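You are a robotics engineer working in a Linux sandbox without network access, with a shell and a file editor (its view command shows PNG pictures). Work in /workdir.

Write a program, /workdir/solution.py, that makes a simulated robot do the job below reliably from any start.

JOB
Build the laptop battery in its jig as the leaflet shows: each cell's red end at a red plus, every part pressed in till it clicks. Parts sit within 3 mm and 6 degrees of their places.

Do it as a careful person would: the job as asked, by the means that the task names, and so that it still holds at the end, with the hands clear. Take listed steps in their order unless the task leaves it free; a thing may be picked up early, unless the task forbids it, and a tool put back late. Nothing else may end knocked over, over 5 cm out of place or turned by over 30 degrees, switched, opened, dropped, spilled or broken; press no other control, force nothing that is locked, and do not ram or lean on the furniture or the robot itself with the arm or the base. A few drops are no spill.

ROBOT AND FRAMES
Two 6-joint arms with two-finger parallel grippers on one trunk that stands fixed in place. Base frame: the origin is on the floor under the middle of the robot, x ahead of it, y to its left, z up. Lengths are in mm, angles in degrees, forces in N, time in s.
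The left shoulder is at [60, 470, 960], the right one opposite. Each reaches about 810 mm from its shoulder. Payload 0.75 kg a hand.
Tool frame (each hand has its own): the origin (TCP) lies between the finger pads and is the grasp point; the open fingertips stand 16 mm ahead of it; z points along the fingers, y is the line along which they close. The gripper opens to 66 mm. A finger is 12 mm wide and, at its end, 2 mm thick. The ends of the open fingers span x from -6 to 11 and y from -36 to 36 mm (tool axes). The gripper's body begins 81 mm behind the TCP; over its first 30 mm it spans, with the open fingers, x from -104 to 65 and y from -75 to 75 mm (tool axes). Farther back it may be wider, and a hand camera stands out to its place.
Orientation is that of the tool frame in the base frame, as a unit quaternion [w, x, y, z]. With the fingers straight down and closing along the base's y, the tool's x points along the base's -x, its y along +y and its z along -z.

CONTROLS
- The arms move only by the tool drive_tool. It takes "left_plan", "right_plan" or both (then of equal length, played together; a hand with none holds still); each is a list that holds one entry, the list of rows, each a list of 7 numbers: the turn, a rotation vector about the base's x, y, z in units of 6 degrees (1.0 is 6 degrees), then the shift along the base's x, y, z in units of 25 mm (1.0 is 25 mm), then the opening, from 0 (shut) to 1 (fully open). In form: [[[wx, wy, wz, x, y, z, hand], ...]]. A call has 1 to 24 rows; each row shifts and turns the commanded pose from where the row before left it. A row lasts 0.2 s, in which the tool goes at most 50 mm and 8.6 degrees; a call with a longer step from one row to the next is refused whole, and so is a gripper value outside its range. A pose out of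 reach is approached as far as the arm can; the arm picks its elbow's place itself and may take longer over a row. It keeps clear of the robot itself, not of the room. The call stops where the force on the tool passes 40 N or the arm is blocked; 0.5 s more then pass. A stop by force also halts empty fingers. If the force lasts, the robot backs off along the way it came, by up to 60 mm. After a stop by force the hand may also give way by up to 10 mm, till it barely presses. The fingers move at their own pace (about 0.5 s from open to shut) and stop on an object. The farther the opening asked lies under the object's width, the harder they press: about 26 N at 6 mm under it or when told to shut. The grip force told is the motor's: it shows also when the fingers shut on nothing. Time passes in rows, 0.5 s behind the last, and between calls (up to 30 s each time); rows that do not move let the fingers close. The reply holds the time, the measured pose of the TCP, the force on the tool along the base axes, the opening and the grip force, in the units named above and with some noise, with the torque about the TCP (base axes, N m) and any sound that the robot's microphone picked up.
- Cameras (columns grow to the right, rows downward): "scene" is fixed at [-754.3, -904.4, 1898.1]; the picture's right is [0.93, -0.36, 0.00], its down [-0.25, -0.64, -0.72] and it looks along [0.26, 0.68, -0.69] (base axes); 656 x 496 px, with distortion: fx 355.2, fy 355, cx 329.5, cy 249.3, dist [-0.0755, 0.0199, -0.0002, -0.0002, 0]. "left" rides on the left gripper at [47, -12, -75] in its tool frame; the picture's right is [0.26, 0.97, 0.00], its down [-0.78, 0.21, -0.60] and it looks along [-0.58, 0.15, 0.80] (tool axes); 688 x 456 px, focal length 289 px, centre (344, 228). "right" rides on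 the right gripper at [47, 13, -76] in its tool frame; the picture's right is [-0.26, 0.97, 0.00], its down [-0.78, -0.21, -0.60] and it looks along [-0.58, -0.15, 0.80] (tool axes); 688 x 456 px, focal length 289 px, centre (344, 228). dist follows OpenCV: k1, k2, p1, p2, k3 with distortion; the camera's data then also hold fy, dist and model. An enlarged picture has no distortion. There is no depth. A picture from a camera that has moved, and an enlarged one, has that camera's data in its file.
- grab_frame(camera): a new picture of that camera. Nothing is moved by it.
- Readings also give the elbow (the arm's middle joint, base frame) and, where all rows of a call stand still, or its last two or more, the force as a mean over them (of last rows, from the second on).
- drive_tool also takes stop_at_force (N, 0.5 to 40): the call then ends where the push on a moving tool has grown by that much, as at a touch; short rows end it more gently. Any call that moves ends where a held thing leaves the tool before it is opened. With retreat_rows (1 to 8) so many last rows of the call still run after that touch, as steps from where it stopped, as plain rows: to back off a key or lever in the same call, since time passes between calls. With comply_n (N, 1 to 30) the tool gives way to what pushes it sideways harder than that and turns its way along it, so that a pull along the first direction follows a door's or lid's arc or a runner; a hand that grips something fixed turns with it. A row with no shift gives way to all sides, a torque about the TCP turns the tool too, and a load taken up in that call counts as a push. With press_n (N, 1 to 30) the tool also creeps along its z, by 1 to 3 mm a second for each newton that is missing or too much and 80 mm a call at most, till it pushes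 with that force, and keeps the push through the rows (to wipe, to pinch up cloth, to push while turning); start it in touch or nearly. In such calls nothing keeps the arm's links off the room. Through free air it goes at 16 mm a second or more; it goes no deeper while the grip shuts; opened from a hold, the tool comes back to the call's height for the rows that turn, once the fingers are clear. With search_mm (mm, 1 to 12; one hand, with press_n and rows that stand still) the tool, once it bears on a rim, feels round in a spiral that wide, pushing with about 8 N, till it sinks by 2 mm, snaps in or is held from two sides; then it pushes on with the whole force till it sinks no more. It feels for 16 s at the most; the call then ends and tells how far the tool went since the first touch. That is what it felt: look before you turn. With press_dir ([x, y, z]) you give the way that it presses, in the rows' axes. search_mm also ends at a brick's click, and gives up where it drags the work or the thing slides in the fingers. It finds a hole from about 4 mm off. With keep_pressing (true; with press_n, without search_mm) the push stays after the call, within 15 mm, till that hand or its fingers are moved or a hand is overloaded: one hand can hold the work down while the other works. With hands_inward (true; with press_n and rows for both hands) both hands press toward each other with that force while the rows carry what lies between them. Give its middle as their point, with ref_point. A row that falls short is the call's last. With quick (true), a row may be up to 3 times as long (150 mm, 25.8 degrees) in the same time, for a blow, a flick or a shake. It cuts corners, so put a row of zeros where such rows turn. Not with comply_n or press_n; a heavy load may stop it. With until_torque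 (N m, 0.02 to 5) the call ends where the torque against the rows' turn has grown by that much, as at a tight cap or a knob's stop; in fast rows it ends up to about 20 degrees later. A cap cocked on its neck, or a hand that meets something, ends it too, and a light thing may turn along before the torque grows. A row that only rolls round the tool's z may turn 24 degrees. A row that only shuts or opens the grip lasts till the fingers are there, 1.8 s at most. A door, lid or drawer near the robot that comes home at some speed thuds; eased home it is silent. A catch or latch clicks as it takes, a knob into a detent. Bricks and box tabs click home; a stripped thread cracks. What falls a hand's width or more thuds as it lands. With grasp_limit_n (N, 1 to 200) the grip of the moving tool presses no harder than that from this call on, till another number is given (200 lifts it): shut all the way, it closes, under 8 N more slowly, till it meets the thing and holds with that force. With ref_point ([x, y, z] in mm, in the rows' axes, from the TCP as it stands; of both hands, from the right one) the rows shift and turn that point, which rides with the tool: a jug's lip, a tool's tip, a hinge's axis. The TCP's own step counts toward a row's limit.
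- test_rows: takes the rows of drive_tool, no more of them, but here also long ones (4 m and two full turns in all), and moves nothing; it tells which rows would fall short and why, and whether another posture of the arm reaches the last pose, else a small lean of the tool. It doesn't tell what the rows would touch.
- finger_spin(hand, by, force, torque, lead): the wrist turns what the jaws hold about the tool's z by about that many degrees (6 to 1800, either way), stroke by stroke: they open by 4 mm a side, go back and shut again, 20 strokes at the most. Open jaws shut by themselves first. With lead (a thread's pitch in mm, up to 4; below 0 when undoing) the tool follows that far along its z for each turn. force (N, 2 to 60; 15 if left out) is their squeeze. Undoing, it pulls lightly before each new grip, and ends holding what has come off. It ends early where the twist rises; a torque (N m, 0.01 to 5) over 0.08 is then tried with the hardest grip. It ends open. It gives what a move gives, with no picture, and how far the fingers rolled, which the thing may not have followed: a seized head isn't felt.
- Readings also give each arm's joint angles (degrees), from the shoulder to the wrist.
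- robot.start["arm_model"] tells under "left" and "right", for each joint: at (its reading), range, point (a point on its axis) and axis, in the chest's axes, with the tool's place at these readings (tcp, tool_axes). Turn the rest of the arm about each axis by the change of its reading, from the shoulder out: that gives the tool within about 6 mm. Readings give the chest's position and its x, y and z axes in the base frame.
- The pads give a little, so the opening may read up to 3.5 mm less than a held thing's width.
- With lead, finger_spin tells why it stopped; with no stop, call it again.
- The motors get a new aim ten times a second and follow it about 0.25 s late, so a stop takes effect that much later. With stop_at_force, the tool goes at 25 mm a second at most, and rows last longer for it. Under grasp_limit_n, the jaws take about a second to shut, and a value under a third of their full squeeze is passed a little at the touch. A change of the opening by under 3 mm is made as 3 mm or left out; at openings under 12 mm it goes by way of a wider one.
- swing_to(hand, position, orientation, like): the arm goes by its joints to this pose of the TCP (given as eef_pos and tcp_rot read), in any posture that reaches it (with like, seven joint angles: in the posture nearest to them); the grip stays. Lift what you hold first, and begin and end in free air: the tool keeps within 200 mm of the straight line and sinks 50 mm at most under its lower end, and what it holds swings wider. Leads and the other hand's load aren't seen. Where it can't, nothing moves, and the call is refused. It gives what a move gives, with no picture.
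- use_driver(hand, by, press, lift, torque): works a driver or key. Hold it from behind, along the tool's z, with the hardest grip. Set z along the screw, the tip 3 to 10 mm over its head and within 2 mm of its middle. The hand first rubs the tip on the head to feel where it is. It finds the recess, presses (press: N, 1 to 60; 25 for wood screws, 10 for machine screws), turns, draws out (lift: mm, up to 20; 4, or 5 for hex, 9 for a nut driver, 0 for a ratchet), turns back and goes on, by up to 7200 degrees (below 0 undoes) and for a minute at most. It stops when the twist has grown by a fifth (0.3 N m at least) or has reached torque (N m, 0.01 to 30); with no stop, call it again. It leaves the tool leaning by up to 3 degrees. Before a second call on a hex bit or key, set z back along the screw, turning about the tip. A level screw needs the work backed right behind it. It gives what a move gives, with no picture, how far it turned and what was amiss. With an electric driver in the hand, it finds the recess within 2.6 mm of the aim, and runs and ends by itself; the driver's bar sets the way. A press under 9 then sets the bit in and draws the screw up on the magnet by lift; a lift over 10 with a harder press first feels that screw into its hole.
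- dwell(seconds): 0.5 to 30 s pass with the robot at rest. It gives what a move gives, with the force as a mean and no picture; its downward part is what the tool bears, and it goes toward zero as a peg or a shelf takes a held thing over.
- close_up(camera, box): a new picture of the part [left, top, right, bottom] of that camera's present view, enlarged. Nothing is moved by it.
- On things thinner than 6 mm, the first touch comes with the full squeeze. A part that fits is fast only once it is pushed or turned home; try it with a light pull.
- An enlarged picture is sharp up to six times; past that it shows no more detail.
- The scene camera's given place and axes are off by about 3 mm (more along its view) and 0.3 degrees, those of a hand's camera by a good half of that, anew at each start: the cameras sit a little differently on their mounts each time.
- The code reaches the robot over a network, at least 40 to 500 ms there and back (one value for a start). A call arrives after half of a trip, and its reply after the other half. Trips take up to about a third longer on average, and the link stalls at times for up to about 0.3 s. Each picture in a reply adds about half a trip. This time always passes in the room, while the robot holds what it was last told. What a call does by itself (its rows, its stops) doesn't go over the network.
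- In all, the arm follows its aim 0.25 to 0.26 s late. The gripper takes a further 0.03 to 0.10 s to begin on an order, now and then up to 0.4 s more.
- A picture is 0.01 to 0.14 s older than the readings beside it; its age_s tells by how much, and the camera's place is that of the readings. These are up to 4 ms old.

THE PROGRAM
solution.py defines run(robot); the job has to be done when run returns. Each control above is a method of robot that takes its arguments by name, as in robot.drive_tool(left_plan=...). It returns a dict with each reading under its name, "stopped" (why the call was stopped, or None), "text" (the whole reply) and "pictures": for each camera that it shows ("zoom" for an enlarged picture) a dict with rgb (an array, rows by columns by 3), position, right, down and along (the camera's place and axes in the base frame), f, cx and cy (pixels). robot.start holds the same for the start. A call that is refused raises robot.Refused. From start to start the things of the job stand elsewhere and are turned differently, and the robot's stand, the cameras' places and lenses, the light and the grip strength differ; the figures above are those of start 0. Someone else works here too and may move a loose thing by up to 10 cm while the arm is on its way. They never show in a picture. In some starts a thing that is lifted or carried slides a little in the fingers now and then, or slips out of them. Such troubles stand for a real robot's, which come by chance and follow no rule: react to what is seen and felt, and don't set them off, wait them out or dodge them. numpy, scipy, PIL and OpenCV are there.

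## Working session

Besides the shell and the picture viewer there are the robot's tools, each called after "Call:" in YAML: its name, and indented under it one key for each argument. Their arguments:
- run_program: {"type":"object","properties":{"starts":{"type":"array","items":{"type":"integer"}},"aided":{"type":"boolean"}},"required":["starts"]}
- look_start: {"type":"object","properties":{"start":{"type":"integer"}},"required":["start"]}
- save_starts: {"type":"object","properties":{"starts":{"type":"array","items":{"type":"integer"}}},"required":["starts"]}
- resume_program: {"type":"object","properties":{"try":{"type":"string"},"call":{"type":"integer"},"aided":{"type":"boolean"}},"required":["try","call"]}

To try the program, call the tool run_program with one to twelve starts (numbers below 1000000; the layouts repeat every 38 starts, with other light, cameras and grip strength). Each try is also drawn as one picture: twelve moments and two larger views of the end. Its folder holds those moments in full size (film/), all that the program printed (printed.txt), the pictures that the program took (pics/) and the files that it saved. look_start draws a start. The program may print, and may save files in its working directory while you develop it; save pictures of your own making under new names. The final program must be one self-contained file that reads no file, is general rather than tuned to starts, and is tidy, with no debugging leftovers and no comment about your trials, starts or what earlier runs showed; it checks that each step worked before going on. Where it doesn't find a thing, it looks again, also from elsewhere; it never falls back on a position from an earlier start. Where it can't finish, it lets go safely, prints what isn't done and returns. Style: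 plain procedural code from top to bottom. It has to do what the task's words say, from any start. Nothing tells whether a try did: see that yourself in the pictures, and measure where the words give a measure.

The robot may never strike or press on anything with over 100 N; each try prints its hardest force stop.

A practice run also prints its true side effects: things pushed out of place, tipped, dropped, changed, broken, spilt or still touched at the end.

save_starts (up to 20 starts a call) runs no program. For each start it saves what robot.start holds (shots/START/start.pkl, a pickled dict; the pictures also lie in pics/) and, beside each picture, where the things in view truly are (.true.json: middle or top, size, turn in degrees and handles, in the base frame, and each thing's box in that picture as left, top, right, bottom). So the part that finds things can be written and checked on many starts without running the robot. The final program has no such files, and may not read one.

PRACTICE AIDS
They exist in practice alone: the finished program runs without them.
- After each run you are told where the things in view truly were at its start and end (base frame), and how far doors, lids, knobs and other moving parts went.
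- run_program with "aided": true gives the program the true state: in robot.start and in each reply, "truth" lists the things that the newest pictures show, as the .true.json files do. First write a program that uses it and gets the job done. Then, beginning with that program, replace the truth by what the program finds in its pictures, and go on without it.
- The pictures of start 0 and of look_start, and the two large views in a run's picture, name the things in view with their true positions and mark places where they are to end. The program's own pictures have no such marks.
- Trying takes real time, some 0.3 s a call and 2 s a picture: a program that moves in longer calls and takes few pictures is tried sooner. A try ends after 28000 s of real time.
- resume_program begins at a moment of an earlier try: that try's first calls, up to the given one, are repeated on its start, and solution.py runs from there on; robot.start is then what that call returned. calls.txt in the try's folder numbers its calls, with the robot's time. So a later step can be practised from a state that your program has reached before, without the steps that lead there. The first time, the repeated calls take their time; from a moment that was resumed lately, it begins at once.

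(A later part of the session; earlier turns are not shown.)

```bash
cd /workdir && ls && cat build.sh && wc -l src/*.py
```

```text
ba0.py
ba1.pkl
ba1.py
ba2.pkl
ba2.py
ba3.pkl
ba3.py
build.sh
cams0.pkl
col.py
dev.py
fing.py
fing2.py
fing3.pkl
fing3.py
fing4.pkl
fing4.py
fric.pkl
geo.py
inst.pkl
kin.py
lay.py
lib.py
mdl.py
mont.py
pics
plot.py
pm.py
pm2.py
pm3.py
runs
shots
solution.py
src
start0
t1.py
t10.py
t11.py
t12.py
t13.py
t14.py
t15.py
t16.py
t17.py
t18.py
t19.py
t2.py
t20.py
t3.py
t4.py
t5.py
t6.py
t7.py
t8.py
t9.py
x1.py
x2.py
x3.py
x4.py
x5.py
x6.py
xc.py
#!/bin/bash
cat "$@" > solution.py && python -c "import ast;ast.parse(open('solution.py').read())"
  170 src/a_geometry.py
  212 src/b_arm.py
  135 src/c_models.py
  153 src/d_vision.py
  231 src/e_look.py
  157 src/f_find.py
  212 src/g_plan.py
  188 src/h_handle.py
 1458 total
Exp 019: plate gripped by faces (width reads 2.9, grip 33 N), seat = (-4.5,+-35.5,12); detent starts 1 mm above seat; 'heard: snap' at ~8 N in-grip push (joint-space via swing_to works in contact). swing_to is Refused when aim out of reach.
xc.py = experiment harness (Spy robot, say, keep, true, begin).
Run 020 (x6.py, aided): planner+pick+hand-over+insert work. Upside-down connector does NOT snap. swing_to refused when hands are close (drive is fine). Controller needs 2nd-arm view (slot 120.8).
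```

```bash
cd /workdir && cat src/a_*.py src/b_*.py src/c_*.py
```

```text
import cv2
import numpy as np
from scipy.spatial.transform import Rotation

UP = np.array([0.0, 0.0, 1.0])


# ---------------------------------------------------------------- poses

def turn(v):
    return Rotation.from_rotvec(v).as_matrix()


def turn_of(R):
    return Rotation.from_matrix(R).as_rotvec()


def euler(axes, degrees):
    return Rotation.from_euler(axes, degrees, degrees=True).as_matrix()


def frame(R=np.eye(3), p=(0, 0, 0)):
    T = np.zeros(np.broadcast_shapes(np.shape(R)[:-2], np.shape(p)[:-1]) + (4, 4))
    T[..., :3, :3], T[..., :3, 3], T[..., 3, 3] = R, p, 1
    return T


def inv(T):
    return np.linalg.inv(T)


def apply(T, X):
    """The points X moved by the pose T, or by each of several poses."""
    X = np.asarray(X, float)
    return X @ np.swapaxes(T[..., :3, :3], -1, -2) + (T[..., None, :3, 3] if X.ndim > 1 else T[..., :3, 3])


def pose_of(d):
    """The pose given by six numbers: a rotation vector and a shift."""
    return frame(turn(d[..., :3]), d[..., 3:])


def numbers_of(T):
    return np.concatenate([turn_of(T[..., :3, :3]), T[..., :3, 3]], -1)


def shifted(T, by):
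    return frame(p=by) @ T


def gap(A, B):
    """How far two poses lie apart, in mm and in degrees."""
    d = numbers_of(inv(A) @ B)
    return np.linalg.norm(d[..., 3:], axis=-1), np.degrees(np.linalg.norm(d[..., :3], axis=-1))


def between(A, B, shares):
    d = np.outer(shares, numbers_of(inv(A) @ B))
    return A @ pose_of(d)


def unit(v):
    return v / np.maximum(np.linalg.norm(v, axis=-1, keepdims=True), 1e-9)


def doubt(degrees, mm):
    """The covariance of a pose that may be off by about so much about and along each axis."""
    return np.diag(np.r_[np.radians(np.broadcast_to(degrees, 3)), np.broadcast_to(mm, 3)] ** 2)


# ---------------------------------------------------------------- solids

def loft(a, b, drawn=True):
    """A convex solid between two rings of points: its bounding planes and its edges with their two faces."""
    a, b = np.array(a, float), np.array(b, float)
    a2, b2 = np.roll(a, -1, 0), np.roll(b, -1, 0)
    middle = (a.mean(0) + b.mean(0)) / 2
    normals = unit(np.vstack([np.cross(b2 - a, b - a2), np.cross(a, a2).sum(0), np.cross(b, b2).sum(0)]))
    on = np.vstack([(a + b + a2 + b2) / 4, a.mean(0), b.mean(0)])
    normals *= np.sign(((on - middle) * normals).sum(1))[:, None]
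    side, caps = normals[:-2], [np.tile(n, (len(a), 1)) for n in normals[-2:]]
    edges = np.vstack([np.stack([a, a2, side, caps[0]], 1), np.stack([b, b2, side, caps[1]], 1),
                       np.stack([a, b, side, np.roll(side, 1, 0)], 1)])
    return {"planes": np.c_[normals, (normals * on).sum(1)], "edges": edges if drawn else edges[:0],
            "corners": np.vstack([a, b])}


def ring(outline, axis, level):
    return np.insert(np.array(outline, float), axis, level, axis=1)


def prism(outline, axis, low, high, drawn=True):
    return loft(ring(outline, axis, low), ring(outline, axis, high), drawn)


def rectangle(x, y):
    return [(x[0], y[0]), (x[1], y[0]), (x[1], y[1]), (x[0], y[1])]


def circle(r, n=20, centre=(0, 0)):
    t = np.arange(n) * 2 * np.pi / n
    return np.c_[np.cos(t), np.sin(t)] * r + centre


def box(x, y, z, drawn=True):
    return prism(rectangle(x, y), 2, *z, drawn)


def decal(outline, axis, level, facing=1):
    """A flat printed shape: edges that hide nothing."""
    a = ring(outline, axis, level)
    n = np.tile(np.eye(3)[axis] * facing, (len(a), 1))
    return {"planes": None, "edges": np.stack([a, np.roll(a, -1, 0), n, n], 1), "corners": a}


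def moved(solids, T):
    out = []
    for s in solids:
        e = s["edges"] @ T[:3, :3].T
        e[:, :2] += T[:3, 3]
        planes = s["planes"]
        if planes is not None:
            n = planes[:, :3] @ T[:3, :3].T
            planes = np.c_[n, planes[:, 3] + n @ T[:3, 3]]
        out.append({"planes": planes, "edges": e, "corners": apply(T, s["corners"])})
    return out


def hidden(X, eye, solids, grow=-0.05):
    """Which of the points X are hidden from the eye by the solids."""
    out = np.zeros(len(X), bool)
    d = X - eye
    for s in solids:
        if s["planes"] is None:
            continue
        n = s["planes"][:, :3]
        room = s["planes"][:, 3] + grow - n @ eye
        speed = d @ n.T
        t = room / np.where(np.abs(speed) < 1e-9, 1e-9, speed)
        enter = np.where(speed < 0, t, 0).max(1)
        leave = np.where(speed >= 0, t, 1).min(1)
        out |= np.maximum(enter, 0) < np.minimum(leave, 1)
    return out


def clearance(X, solids, most=12.0):
    """For each point about how far it lies outside the solids; below zero if inside one."""
    flat = X.reshape(-1, 3)
    out = np.full(len(flat), float(most))
    low, high = flat.min(0, initial=np.inf), flat.max(0, initial=-np.inf)
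    for s in solids:
        a, b = s["corners"].min(0) - most, s["corners"].max(0) + most
        if s["planes"] is None or (a > high).any() or (b < low).any():
            continue
        near = np.flatnonzero((flat[:, 2] < b[2]) & (flat[:, 1] > a[1]) & (flat[:, 1] < b[1])
                              & (flat[:, 0] > a[0]) & (flat[:, 0] < b[0]))
        out[near] = np.minimum(out[near], (flat[near] @ s["planes"][:, :3].T - s["planes"][:, 3]).max(1))
    return out.reshape(X.shape[:-1])


def skin(solids, step):
    """Points about a step apart on the edges and the side faces of the solids."""
    points = []
    for s in solids:
        a, b = np.split(s["corners"], 2)
        for p, q, r, t in zip(a, np.roll(a, -1, 0), b, np.roll(b, -1, 0)):
            for u in np.linspace(0, 1, 2 + int(np.linalg.norm(r - p) / step)):
                start, end = p + u * (r - p), q + u * (t - q)
                points.append(np.linspace(start, end, 1 + int(np.linalg.norm(end - start) / step), endpoint=False))
    return np.vstack(points)


# ---------------------------------------------------------------- arms
# All work is done in the jig's frame: origin on the board under the middle of the shell, x toward the
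# connector's pocket, z up. Each arm learns from its pictures where its readings put it in that frame.

GIVE = np.array([0.3, 0.16, 0.15, 0.55, 0.55, 0.55])      # degrees a joint yields for each N m
STICK = np.array([0.31, 0.8, 0.42, 0.13, 0.08, 0.3])      # degrees a joint stays behind its aim
RUN_UP = np.array([0.3, 0.3, 0.5, 0.6, 0.5, 0.8])         # degrees a joint needs to get going
WEIGHT = np.array([6.3, 3.8, 1.0])                        # N m of upper arm, forearm and hand when level
JOINT_ERROR = np.array([1.5, 0.8, 1.0, 2.8, 1.8, 3.2])    # degrees a joint may truly be off its reading
DRIFT = doubt(0.1, 0.3)                                   # what those errors leave unexplained
WIDEST = 66.0
TIP = 15.9                                                # how far the fingertips stand ahead of the TCP
TIPS = np.array([3.5, 0, TIP])                            # their middle in the tool's frame


def new_arm(start, hand):
    model = start["arm_model"][hand]
    points = np.array(model["point"] + [model["tcp"]])[[1, 3, 5, 7]] + start["chest position"]
    spans = np.diff(points, axis=0)
    lengths = np.linalg.norm(spans, axis=1)
    mirror = model["axis"][0][2]
    heading = np.radians(model["at"][0] * mirror)
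    slant = np.degrees(np.arctan2(spans[0] @ (np.cos(heading), np.sin(heading), 0), spans[0, 2]))
    limits = np.delete(np.array(model["range"]), 2, axis=0)
    low, high = limits[:, 0] + 8, limits[:, 1] - 8
    low[2:5], high[1], high[3] = (26, -135, 14), limits[1, 1] - 2.5, 135
    errors = np.zeros((18, 18))
    errors[:6, :6], errors[6:12, 6:12], errors[12:, 12:] = doubt((0.6, 0.6, 8), (60, 60, 6)), np.diag(JOINT_ERROR ** 2), DRIFT
    arm = {"hand": hand, "shoulder": points[0], "lengths": lengths, "bend": slant - model["at"][1],
           "signs": np.array([mirror, 1, 1, mirror, 1, mirror]), "low": low, "high": high,
           "play": np.zeros(6), "opening": WIDEST, "base": frame(p=(-420, 0, -748)),
           "errors": np.zeros(18), "doubt": errors, "holds": None, "clicks": 0}
    take_readings(arm, start)
    arm["seen_at"] = arm["q"]
    return arm


def link_axes(arm, q):
    """The directions of upper arm, forearm and tool, and the tool's rotation, for joint angles in degrees."""
    upper = euler("ZY", np.stack([q[..., 0], q[..., 1] + arm["bend"]], -1))
    fore = euler("ZY", np.stack([q[..., 0], q[..., 1] + q[..., 2]], -1))
    tool = fore @ euler("ZYZ", q[..., 3:])
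    return np.stack([upper[..., 2], fore[..., 2], tool[..., 2]], -2), tool


def forward(arm, q):
    axes, R = link_axes(arm, q)
    return frame(R, arm["shoulder"] + arm["lengths"] @ axes)


def backward(arm, T):
    """The joint angles for tool poses; a pose that is too far away gives a straight elbow."""
    upper, fore, tool = arm["lengths"]
    x, y, z = np.moveaxis(T[..., :3, 3] - tool * T[..., :3, 2] - arm["shoulder"], -1, 0)
    fold = np.arccos(np.clip((x * x + y * y + z * z - upper ** 2 - fore ** 2) / (2 * upper * fore), -1, 1))
    slant = np.arctan2(np.hypot(x, y), z) - np.arctan2(fore * np.sin(fold), upper + fore * np.cos(fold))
    heading = np.arctan2(y, x)
    W = np.swapaxes(euler("ZY", np.degrees(np.stack([heading, slant + fold], -1))), -1, -2) @ T[..., :3, :3]
    q = np.stack([heading, slant, fold, np.arctan2(W[..., 1, 2], W[..., 0, 2]),
                  np.arccos(np.clip(W[..., 2, 2], -1, 1)), np.arctan2(W[..., 2, 1], -W[..., 2, 0])], -1)
    return np.degrees(q) + np.array([0, -1, 1, 0, 0, 0]) * arm["bend"]


def jacobian(arm, q):
    """Turn (rad) and shift (mm) of the tool along the base's axes for a degree of each joint."""
    T, moves = forward(arm, q), forward(arm, q + 0.01 * np.eye(6))
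    return np.c_[turn_of(moves[:, :3, :3] @ T[:3, :3].T), moves[:, :3, 3] - T[:3, 3]].T / 0.01


def sag(arm, q):
    """How far each joint hangs from its aim under the arm's weight."""
    energy = link_axes(arm, q + np.vstack([np.zeros(6), 0.01 * np.eye(6)]))[0][..., 2] @ WEIGHT
    return -GIVE * np.degrees(energy[1:] - energy[0]) / 0.01


def take_readings(arm, reply):
    """Note the opening and the joint angles, sharpened by the more finely given pose of the tool."""
    hand = arm["hand"]
    q = np.delete(np.array(reply[hand + "_joint angles"]), 2) * arm["signs"]
    read = frame(Rotation.from_quat(np.roll(reply[hand + "_tcp_rot"], -1)).as_matrix(), reply[hand + "_eef_pos"])
    T = forward(arm, q)
    miss = np.r_[turn_of(read[:3, :3] @ T[:3, :3].T), read[:3, 3] - T[:3, 3]]
    weights = np.r_[[1200] * 3, [12] * 3]
    J = jacobian(arm, q) * weights[:, None]
    arm["q"] = q + np.linalg.solve(J.T @ J + 600 * np.eye(6), J.T @ (miss * weights))
    arm["width"], arm["grip"] = reply[hand + "_width"], reply[hand + "_grip_force"]
    arm["force"] = np.array(reply.get(hand + "_mean force", reply[hand + "_contact_force"]))


def tool_pose(arm, q=None, errors=None):
    """Where the tool truly is in the jig's frame."""
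    q = arm["q"] if q is None else q
    e = arm["errors"] if errors is None else errors
    return pose_of(e[..., :6]) @ arm["base"] @ forward(arm, q + e[..., 6:12]) @ pose_of(e[..., 12:])


def joints_for(arm, T):
    """The readings at which the tool truly stands at T."""
    e = arm["errors"]
    return backward(arm, inv(pose_of(e[:6]) @ arm["base"]) @ T @ inv(pose_of(e[12:]))) - e[6:12]


def strain(arm, q):
    """How awkward postures are: nothing well within the joints' ranges, infinite outside them."""
    room = np.minimum(q - arm["low"], arm["high"] - q)
    return np.where((room > 0).all(-1), (np.clip(1 - room / (22, 12, 22, 22, 22, 22), 0, 1) ** 2).sum(-1), np.inf)


def carry(arm):
    if arm["holds"]:
        arm["holds"]["T"] = tool_pose(arm) @ arm["grasp"]


def take_replies(arm, replies):
    """Note the readings and count the clicks. Tells why the move was stopped, if it was."""
    for each in (arm["other"], arm):
        take_readings(each, replies[-1])
        carry(each)
    arm["clicks"] += sum(reply["text"].count(sound) for reply in replies for sound in ("snap", "click"))
    trace("replies", arm, replies)
    return replies[-1]["stopped"]


def drive(robot, arm, aims, **options):
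    """Lead the motors' aims through these joint angles and wait for the arm to come to rest."""
    poses = forward(arm, np.array(aims))
    steps = np.c_[np.degrees(turn_of(poses[1:, :3, :3] @ np.swapaxes(poses[:-1, :3, :3], 1, 2))),
                  np.diff(poses[:, :3, 3], axis=0)]
    rows = []
    for step in steps:
        pieces = 1 + int(max(np.linalg.norm(step[:3]) / 8.4, np.linalg.norm(step[3:]) / 48))
        rows += [step / pieces / (6, 6, 6, 25, 25, 25)] * pieces
    rows = [[*map(float, row), arm["opening"] / WIDEST] for row in rows + [np.zeros(6)] * 3]
    replies = []
    while rows and not (replies and replies[-1]["stopped"]):
        replies.append(robot.drive_tool(**{arm["hand"] + "_plan": [rows[:24]]}, **options))
        rows = rows[24:]
    return take_replies(arm, replies)


def follow(robot, arm, path, **options):
    """Take the joints along a path, aiming ahead of them by their sag and their friction."""
    before, play = arm["q"], arm["play"]
    aims = [before - sag(arm, before) + play]
    for q, step in zip(path, np.diff([before, *path], axis=0)):
        play = np.clip(play + STICK * step / 0.05, -STICK, STICK)
        aims.append(q - sag(arm, q) + play)
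    stopped = drive(robot, arm, aims, **options)
    slack = np.clip(aims[-1] + sag(arm, arm["q"]) - arm["q"], -STICK, STICK)
    dragged = (np.abs(arm["q"] - before) > 0.06) & (np.abs(play) > 0.99 * STICK)
    arm["play"] = np.where(dragged, play, slack)
    if stopped:
        arm["play"] = sag(arm, arm["q"])
    return stopped


def line(arm, start, goal, mm=30.0):
    """The joint path that takes the tool straight from one pose to another, so many mm a row."""
    far, turned = gap(start, goal)
    rows = 1 + int(max(far / mm, turned * 4 / mm))
    return joints_for(arm, between(start, goal, np.arange(1, rows + 1) / rows))


def move(robot, arm, goal, mm=20.0, **options):
    return follow(robot, arm, line(arm, tool_pose(arm), goal, mm), **options)


def swing(robot, arm, q, play):
    """Set the motors' aims outright, which is finer than rows are, to lie beyond the joint angles q by play."""
    before = arm["q"] - sag(arm, arm["q"]) + arm["play"]
    aim, arm["play"] = q - sag(arm, q) + play, play
    T = forward(arm, aim)
    try:
        reply = robot.swing_to(hand=arm["hand"], position=T[:3, 3].tolist(),
                               orientation=np.roll(Rotation.from_matrix(T[:3, :3]).as_quat(), 1).tolist(),
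                               like=np.insert(aim * arm["signs"], 2, 0).tolist())
    except robot.Refused:
        trace("refused", arm, aim)
        return drive(robot, arm, [before, aim])
    return take_replies(arm, [reply])


def settle(robot, arm, goal, way, within, size=20.0):
    """Rehearse the last 10 mm along way until the tool stops at goal. Tells the play with which to go on."""
    q = joints_for(arm, goal)
    step = q - joints_for(arm, shifted(goal, -10 * way))
    sides, trim = np.where(step < 0, -1, 1), np.zeros(6)
    via = q - sides * np.maximum(np.abs(step), RUN_UP)
    for gain in (0.9, 0.6, 0.6, 0.5):
        swing(robot, arm, via, trim - sides * STICK)
        swing(robot, arm, q, trim + sides * STICK)
        miss = numbers_of(inv(frame(p=goal[:3, 3])) @ tool_pose(arm) @ frame(goal[:3, :3].T))
        trace("settle", miss)
        if np.linalg.norm(np.r_[miss[:3] * size, miss[3:] - 0.6 * (miss[3:] @ way) * way]) < within:
            break
        trim = trim + gain * (q - arm["q"])
    return trim + sides * STICK


def pushing(arm, q, force):
    """The play beyond the joint angles q at which the fingertips push straight down with this force."""
    down = -force * UP
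    wrench = np.r_[np.cross(forward(arm, q)[:3, :3] @ TIPS, down), down]
    return GIVE * np.degrees(jacobian(arm, q).T @ wrench) / 1000


def set_fingers(robot, arm, opening):
    arm["opening"] = float(np.clip(opening, 0, WIDEST))
    rows = [[0, 0, 0, 0, 0, 0, arm["opening"] / WIDEST]] * 4
    return take_replies(arm, [robot.drive_tool(**{arm["hand"] + "_plan": [rows]})])


# ---------------------------------------------------------------- the jig, the parts and the hand

def shell_solids():
    solids = [box((-28, 28), (-117, 117), (-1, 3), False), box((28, 31), (-15.9, 15.9), (0, 8)),
              prism([(28, 0), (25, 0), (25, 11), (26, 12), (28, 12)], 1, -104.8, 104.8),
              prism([(46, 0), (42.8, 0), (42.8, 8), (44, 9), (46, 9)], 1, -15.9, 15.9)]
    a, b = 6.0, 1.7
    plus = np.array([(a, b), (b, b), (b, a), (-b, a), (-b, b), (-a, b),
                     (-a, -b), (-b, -b), (-b, -a), (b, -a), (b, -b), (a, -b)])
    for x, y, _ in PLUSES:
        solids += [decal(plus + (x, y), 2, 3), decal(rectangle((x - b, x + b), (y + 44 - a, y + 44 + a)), 2, 3)]
    for y in ((-104.8, -37.9), (-33.1, 33.1), (37.9, 104.8)):
        solids.append(prism([(-28, 0), (-25, 0), (-25, 11), (-26, 12), (-28, 12)], 1, *y))
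        solids += [prism([(x, 3), (x + 3, 3), (x + 3, 11), (x + 2, 12), (x + 1, 12), (x, 11)], 1, *y) for x in (-6, 16)]
    for s in (-1, 1):
        solids += [box((-28, 28), (s * 104.8, s * 117), (0, 12)), box((19, 25), (s * 60.4, s * 64), (3, 11)),
                   prism([(s * 19, 0), (s * 15.9, 0), (s * 15.9, 8), (s * 17, 9), (s * 19, 9)], 0, 28, 46),
                   prism(circle(2.7, 16, (0, s * 111)), 2, 12, 17)]
    return solids


def fixture_solids():
    """The board with the jig's corner blocks, the cells' cradles and the holders."""
    solids = [box((-105, 194.5), (-319.7, 319.7), (-8, 0))]
    for s in (-1, 1):
        solids += [box((-56, -24), (y + s * 2.4, y + s * 10.4), (0, 5.5)) for y in (-175, -225)]
        solids.append(box((45 + s * 2.9, 45 + s * 10.9), (-267, -183), (0, 5.5)))
        for t in (-1, 1):
            solids += [box((t * 10, t * 37), (s * 118.5, s * 127), (0, 8)),
                       box((t * 29.6, t * 37), (s * 95, s * 118.5), (0, 8))]
            solids += [box((x + s * 7.1, x + s * 11.9), (y + t * 20, y + t * 28), (0, 2.8))
                       for x in (-50, 0, 50) for y in (180, 270)]
    return solids


def finger_solids(width):
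    """The two fingers in the tool's frame, with only those edges that stand out against the background."""
    solids = []
    for s in (-1, 1):
        tip = ring(rectangle((-1.5, 8.6), (width / 2, width / 2 + 1)), 2, TIP)
        root = ring(rectangle((-24.1, 22), (width / 2 + 6, width / 2 + 28.2)), 2, -49.5)
        wedge = loft(tip * (1, s, 1), root * (1, s, 1))
        wedge["edges"] = wedge["edges"][[0, 1, 2, 8, 10]]
        y = s * (width / 2 + 6), s * (width / 2 + 24)
        solids += [wedge, prism(circle(10.5, 10, (18.3, -52.5)), 1, *y, False), box((-26, 26), y, (-81, -49.5), False)]
    return solids


PLUSES = np.array([(x, y - 22, 3) for x in (-15.5, 6.5) for y in (-71, 0, 71)])
SHELL, FIXTURES = shell_solids(), fixture_solids()
OUTLINE = [box((-28, 28), (-117, 117), (-1, 12), False), box((28, 46), (-19, 19), (-1, 9), False)]
TABLE = [box((-700, 700), (-900, 900), (-60, -8), False)]
BODY = [box((-28, 28), (-75, 75), (-120, -81), False), box((28, 66), (-28, 28), (-110, -69), False),
        box((-106, -28), (-40, 40), (-160, -88), False), box((-42, 42), (-42, 42), (-240, -120), False)]
STAND = [box((-250, 145), (-640, 640), (790, 885), False), box((0, 135), (400, 540), (880, 1010), False),
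         box((0, 135), (-540, -400), (880, 1010), False), box((700, 900), (-900, 900), (700, 1060), False)]

GREEN, RED, ORANGE, BLUE, LIGHT, DARK, GROUND, OTHER, COVERED = range(9)


def dots(colour, xs, ys, zs, normal):
    """Points of one colour on a face, each with the face's normal."""
    return [(x, y, z, *normal, colour) for x in xs for y in ys for z in zs]


def halo(x, y, z):
    """Points just outside a box of these half sizes, where the ground should show."""
    along = np.linspace(-0.8, 0.8, 4) * y
    return [dot for s in (-1, 1) for dot in (dots(GROUND, [s * (x + 6)], along, [0], (s, 0, 0))
                                             + dots(GROUND, [0], along, [s * (z + 6)], (0, 0, s))
                                             + dots(GROUND, [-x / 2, x / 2], [s * (y + 7)], [0], (0, s, 0)))]


def part_kinds():
    """Each part in its own frame, long along y: its shape, its colours, and the print that tells its way round.

    A grip is: closing axis, middle and half sizes of what is pinched, places along y, depths of the fingertips.
    "same" lists the turns that leave a part as it is. "rim" is the height over its seat at which it is free of
    the shell, and "drop" the greatest height from which it may be let go."""
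    round_ = circle(9, 24)
    cell = {"solids": [prism(round_, 1, -32.3, -22.4), prism(round_, 1, -22.4, 32.3)], "half": (9, 32.5, 9),
            "paint": [dot for x, z in round_[::2] for colour, ys in ((RED, (-30, -25)), (GREEN, (-19, -4, 12, 29)))
                      for dot in dots(colour, [x], ys, [z], (x / 9, 0, z / 9))],
            "key": GREEN, "rolls": (0,), "same": euler("Y", np.arange(0, 360, 15)[:, None]), "rim": 18, "drop": 7,
            "grips": [(0, (0, 0, 0), (9, 30, 2.5), (-20, -13, -6, 0, 6, 13, 20), (-2, -0.5, 1, 2.5, 4))]}
    plate = {"solids": [prism([(-2, -9), (2, -9), (2, 5.5), (1.2, 9.2), (-1.2, 9.2), (-2, 5.5)], 1, -20.1, 20.1)],
             "half": (2, 22, 9), "paint": dots(ORANGE, [0], range(-18, 19, 6), [9], UP), "key": ORANGE,
             "rolls": (0, 90), "same": euler("Z", [[0], [180]]), "rim": 9, "drop": 4,
             "grips": [(0, (0, 0, -1), (2, 20, 8), (-10, -5, 0, 5, 10), (-8, -6, -4, -2.5, 0, 3)),
                       (1, (0, 0, 0), (2, 21, 9), (0,), (-2, -0.5, 1)),
                       (2, (0, 0, 0), (2, 20, 9), (-10, 0, 10), (-2, -0.5, 1))]}
    controller = {"solids": [box((-0.8, 0.8), (-60, 60), (-9, 9))]
                  + [box((-2.2, 2.2), (y - 6, y + 6), (-7, 7)) for y in (-32, 0, 32)], "half": (2.5, 60, 9),
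                  "paint": [], "key": BLUE, "rolls": (90, 0), "same": euler("Z", [[0], [180]]), "rim": 9, "drop": 4,
                  "print": ((-0.8, 48, 1.5), (0, 8, 0), (0, 0, 3), (-1, 0, 0)), "flip": euler("X", 180),
                  "grips": [(2, (0, 0, 0), (1.5, 60, 9), range(-48, 49, 12), (-2.2, -1.2, -0.2, 0.8, 1.6, 2.2, 4))]
                  + [(0, (0, y, 0), (2.5, 6, 7), (-3, 0, 3), (-6, -4.5, -3, -1.5, 1, 4)) for y in (-32, 0, 32)]}
    connector = {"solids": [box((-5.4, 5.4), (-15.4, 15.4), (-8.4, 8.4))], "half": (5.5, 15.5, 8.5), "paint": [],
                 "key": LIGHT, "rolls": (90, 0),
                 "print": ((0, 0, 8.5), (0, 11, 0), (3, 0, 0), UP), "flip": euler("Y", 180), "rim": 6, "drop": 2,
                 "grips": [(axis, (0, 0, 0), (5.5, 15.5, 8.5), (0,) if axis == 1 else (-9, 0, 9), np.arange(-6, 5, 1.5))
                           for axis in range(3)]}
    lid = {"solids": [box((-27.9, 27.9), (-116.9, 116.9), (-6.5, 6.5)), decal(rectangle((-22, 22), (-75, 75)), 2, 6.5)],
           "half": (28, 117, 6.5), "key": DARK, "rolls": (0, 180),
           "paint": dots(DARK, (-22, 0, 22), (-110, -83, 83, 110), [6.5], UP)
           + dots(LIGHT, (-18, 18), (-68, -40, -15, 10), [6.5], UP) + dots(LIGHT, [0], (-15, 71), [6.5], UP)
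           + dots(DARK, (-22, 22), range(-110, 111, 22), [-6.5], -UP),
           "print": ((-15.5, 45, 6.5), (0, 22, 0), (2.5, 0, 0), UP), "flip": euler("Z", 180), "rim": 10, "drop": 3,
           "grips": [(0, (0, 0, 0), (28, 117, 6.5), range(-60, 61, 15), (-1, 1, 3, 4.5))]}
    for s in (-1, 1):
        plate["solids"] += [box((-2, 2), (s * 20.1, s * 22), (-9, -0.8)),
                            decal(rectangle((-16.2, 16.2), (-7, 5.2)), 0, s * 2, s)]
        plate["paint"] += (dots(ORANGE, [s * 2], range(-18, 19, 6), [7.2], (s, 0, 0))
                           + dots(ORANGE, [s * 2], (-19, 19), (-3, 2), (s, 0, 0)))
        controller["paint"] += (dots(BLUE, [0], range(-50, 51, 20), [s * 9], (0, 0, s))
                                + dots(BLUE, [s * 0.8], (-56, -46, -21, -11, 11, 21, 46, 56), (-6, 6), (s, 0, 0))
                                + dots(DARK, [s * 2.2], (-35, -29, -3, 3, 29, 35), (-3, 3), (s, 0, 0)))
        connector["paint"] += (dots(LIGHT, [s * 5.5], (-12, -4, 4, 12), (-5.5, 0, 5.5), (s, 0, 0))
                               + dots(LIGHT, (-2.5, 2.5), (-13.8, -7, 0, 7, 13.8), [s * 8.5], (0, 0, s)))
    kinds = {"cell": cell, "plate": plate, "controller": controller, "connector": connector, "lid": lid}
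    for kind in kinds.values():
        kind["paint"] = np.array(kind["paint"] + halo(*kind["half"]), float)
        kind["half"] = np.array(kind["half"], float)
        kind["same"] = frame(kind.get("same", [np.eye(3)]))
    return kinds


KINDS = part_kinds()
STEPS = ([("controller", frame(p=(22, 0, 12))), ("connector", frame(p=(37, 0, 11.5)))]
         + [("plate", frame(euler("Z", 90), (-4.5, y, 12))) for y in (-35.5, 35.5)]
         + [("cell", frame(p=(x, y, 12))) for x in (6.5, -15.5) for y in (-71, 0, 71)]
         + [("lid", frame(p=(0, 0, 18.5)))])
COUNTS = {"lid": 1, "cell": 6, "plate": 2, "controller": 1, "connector": 1}
```

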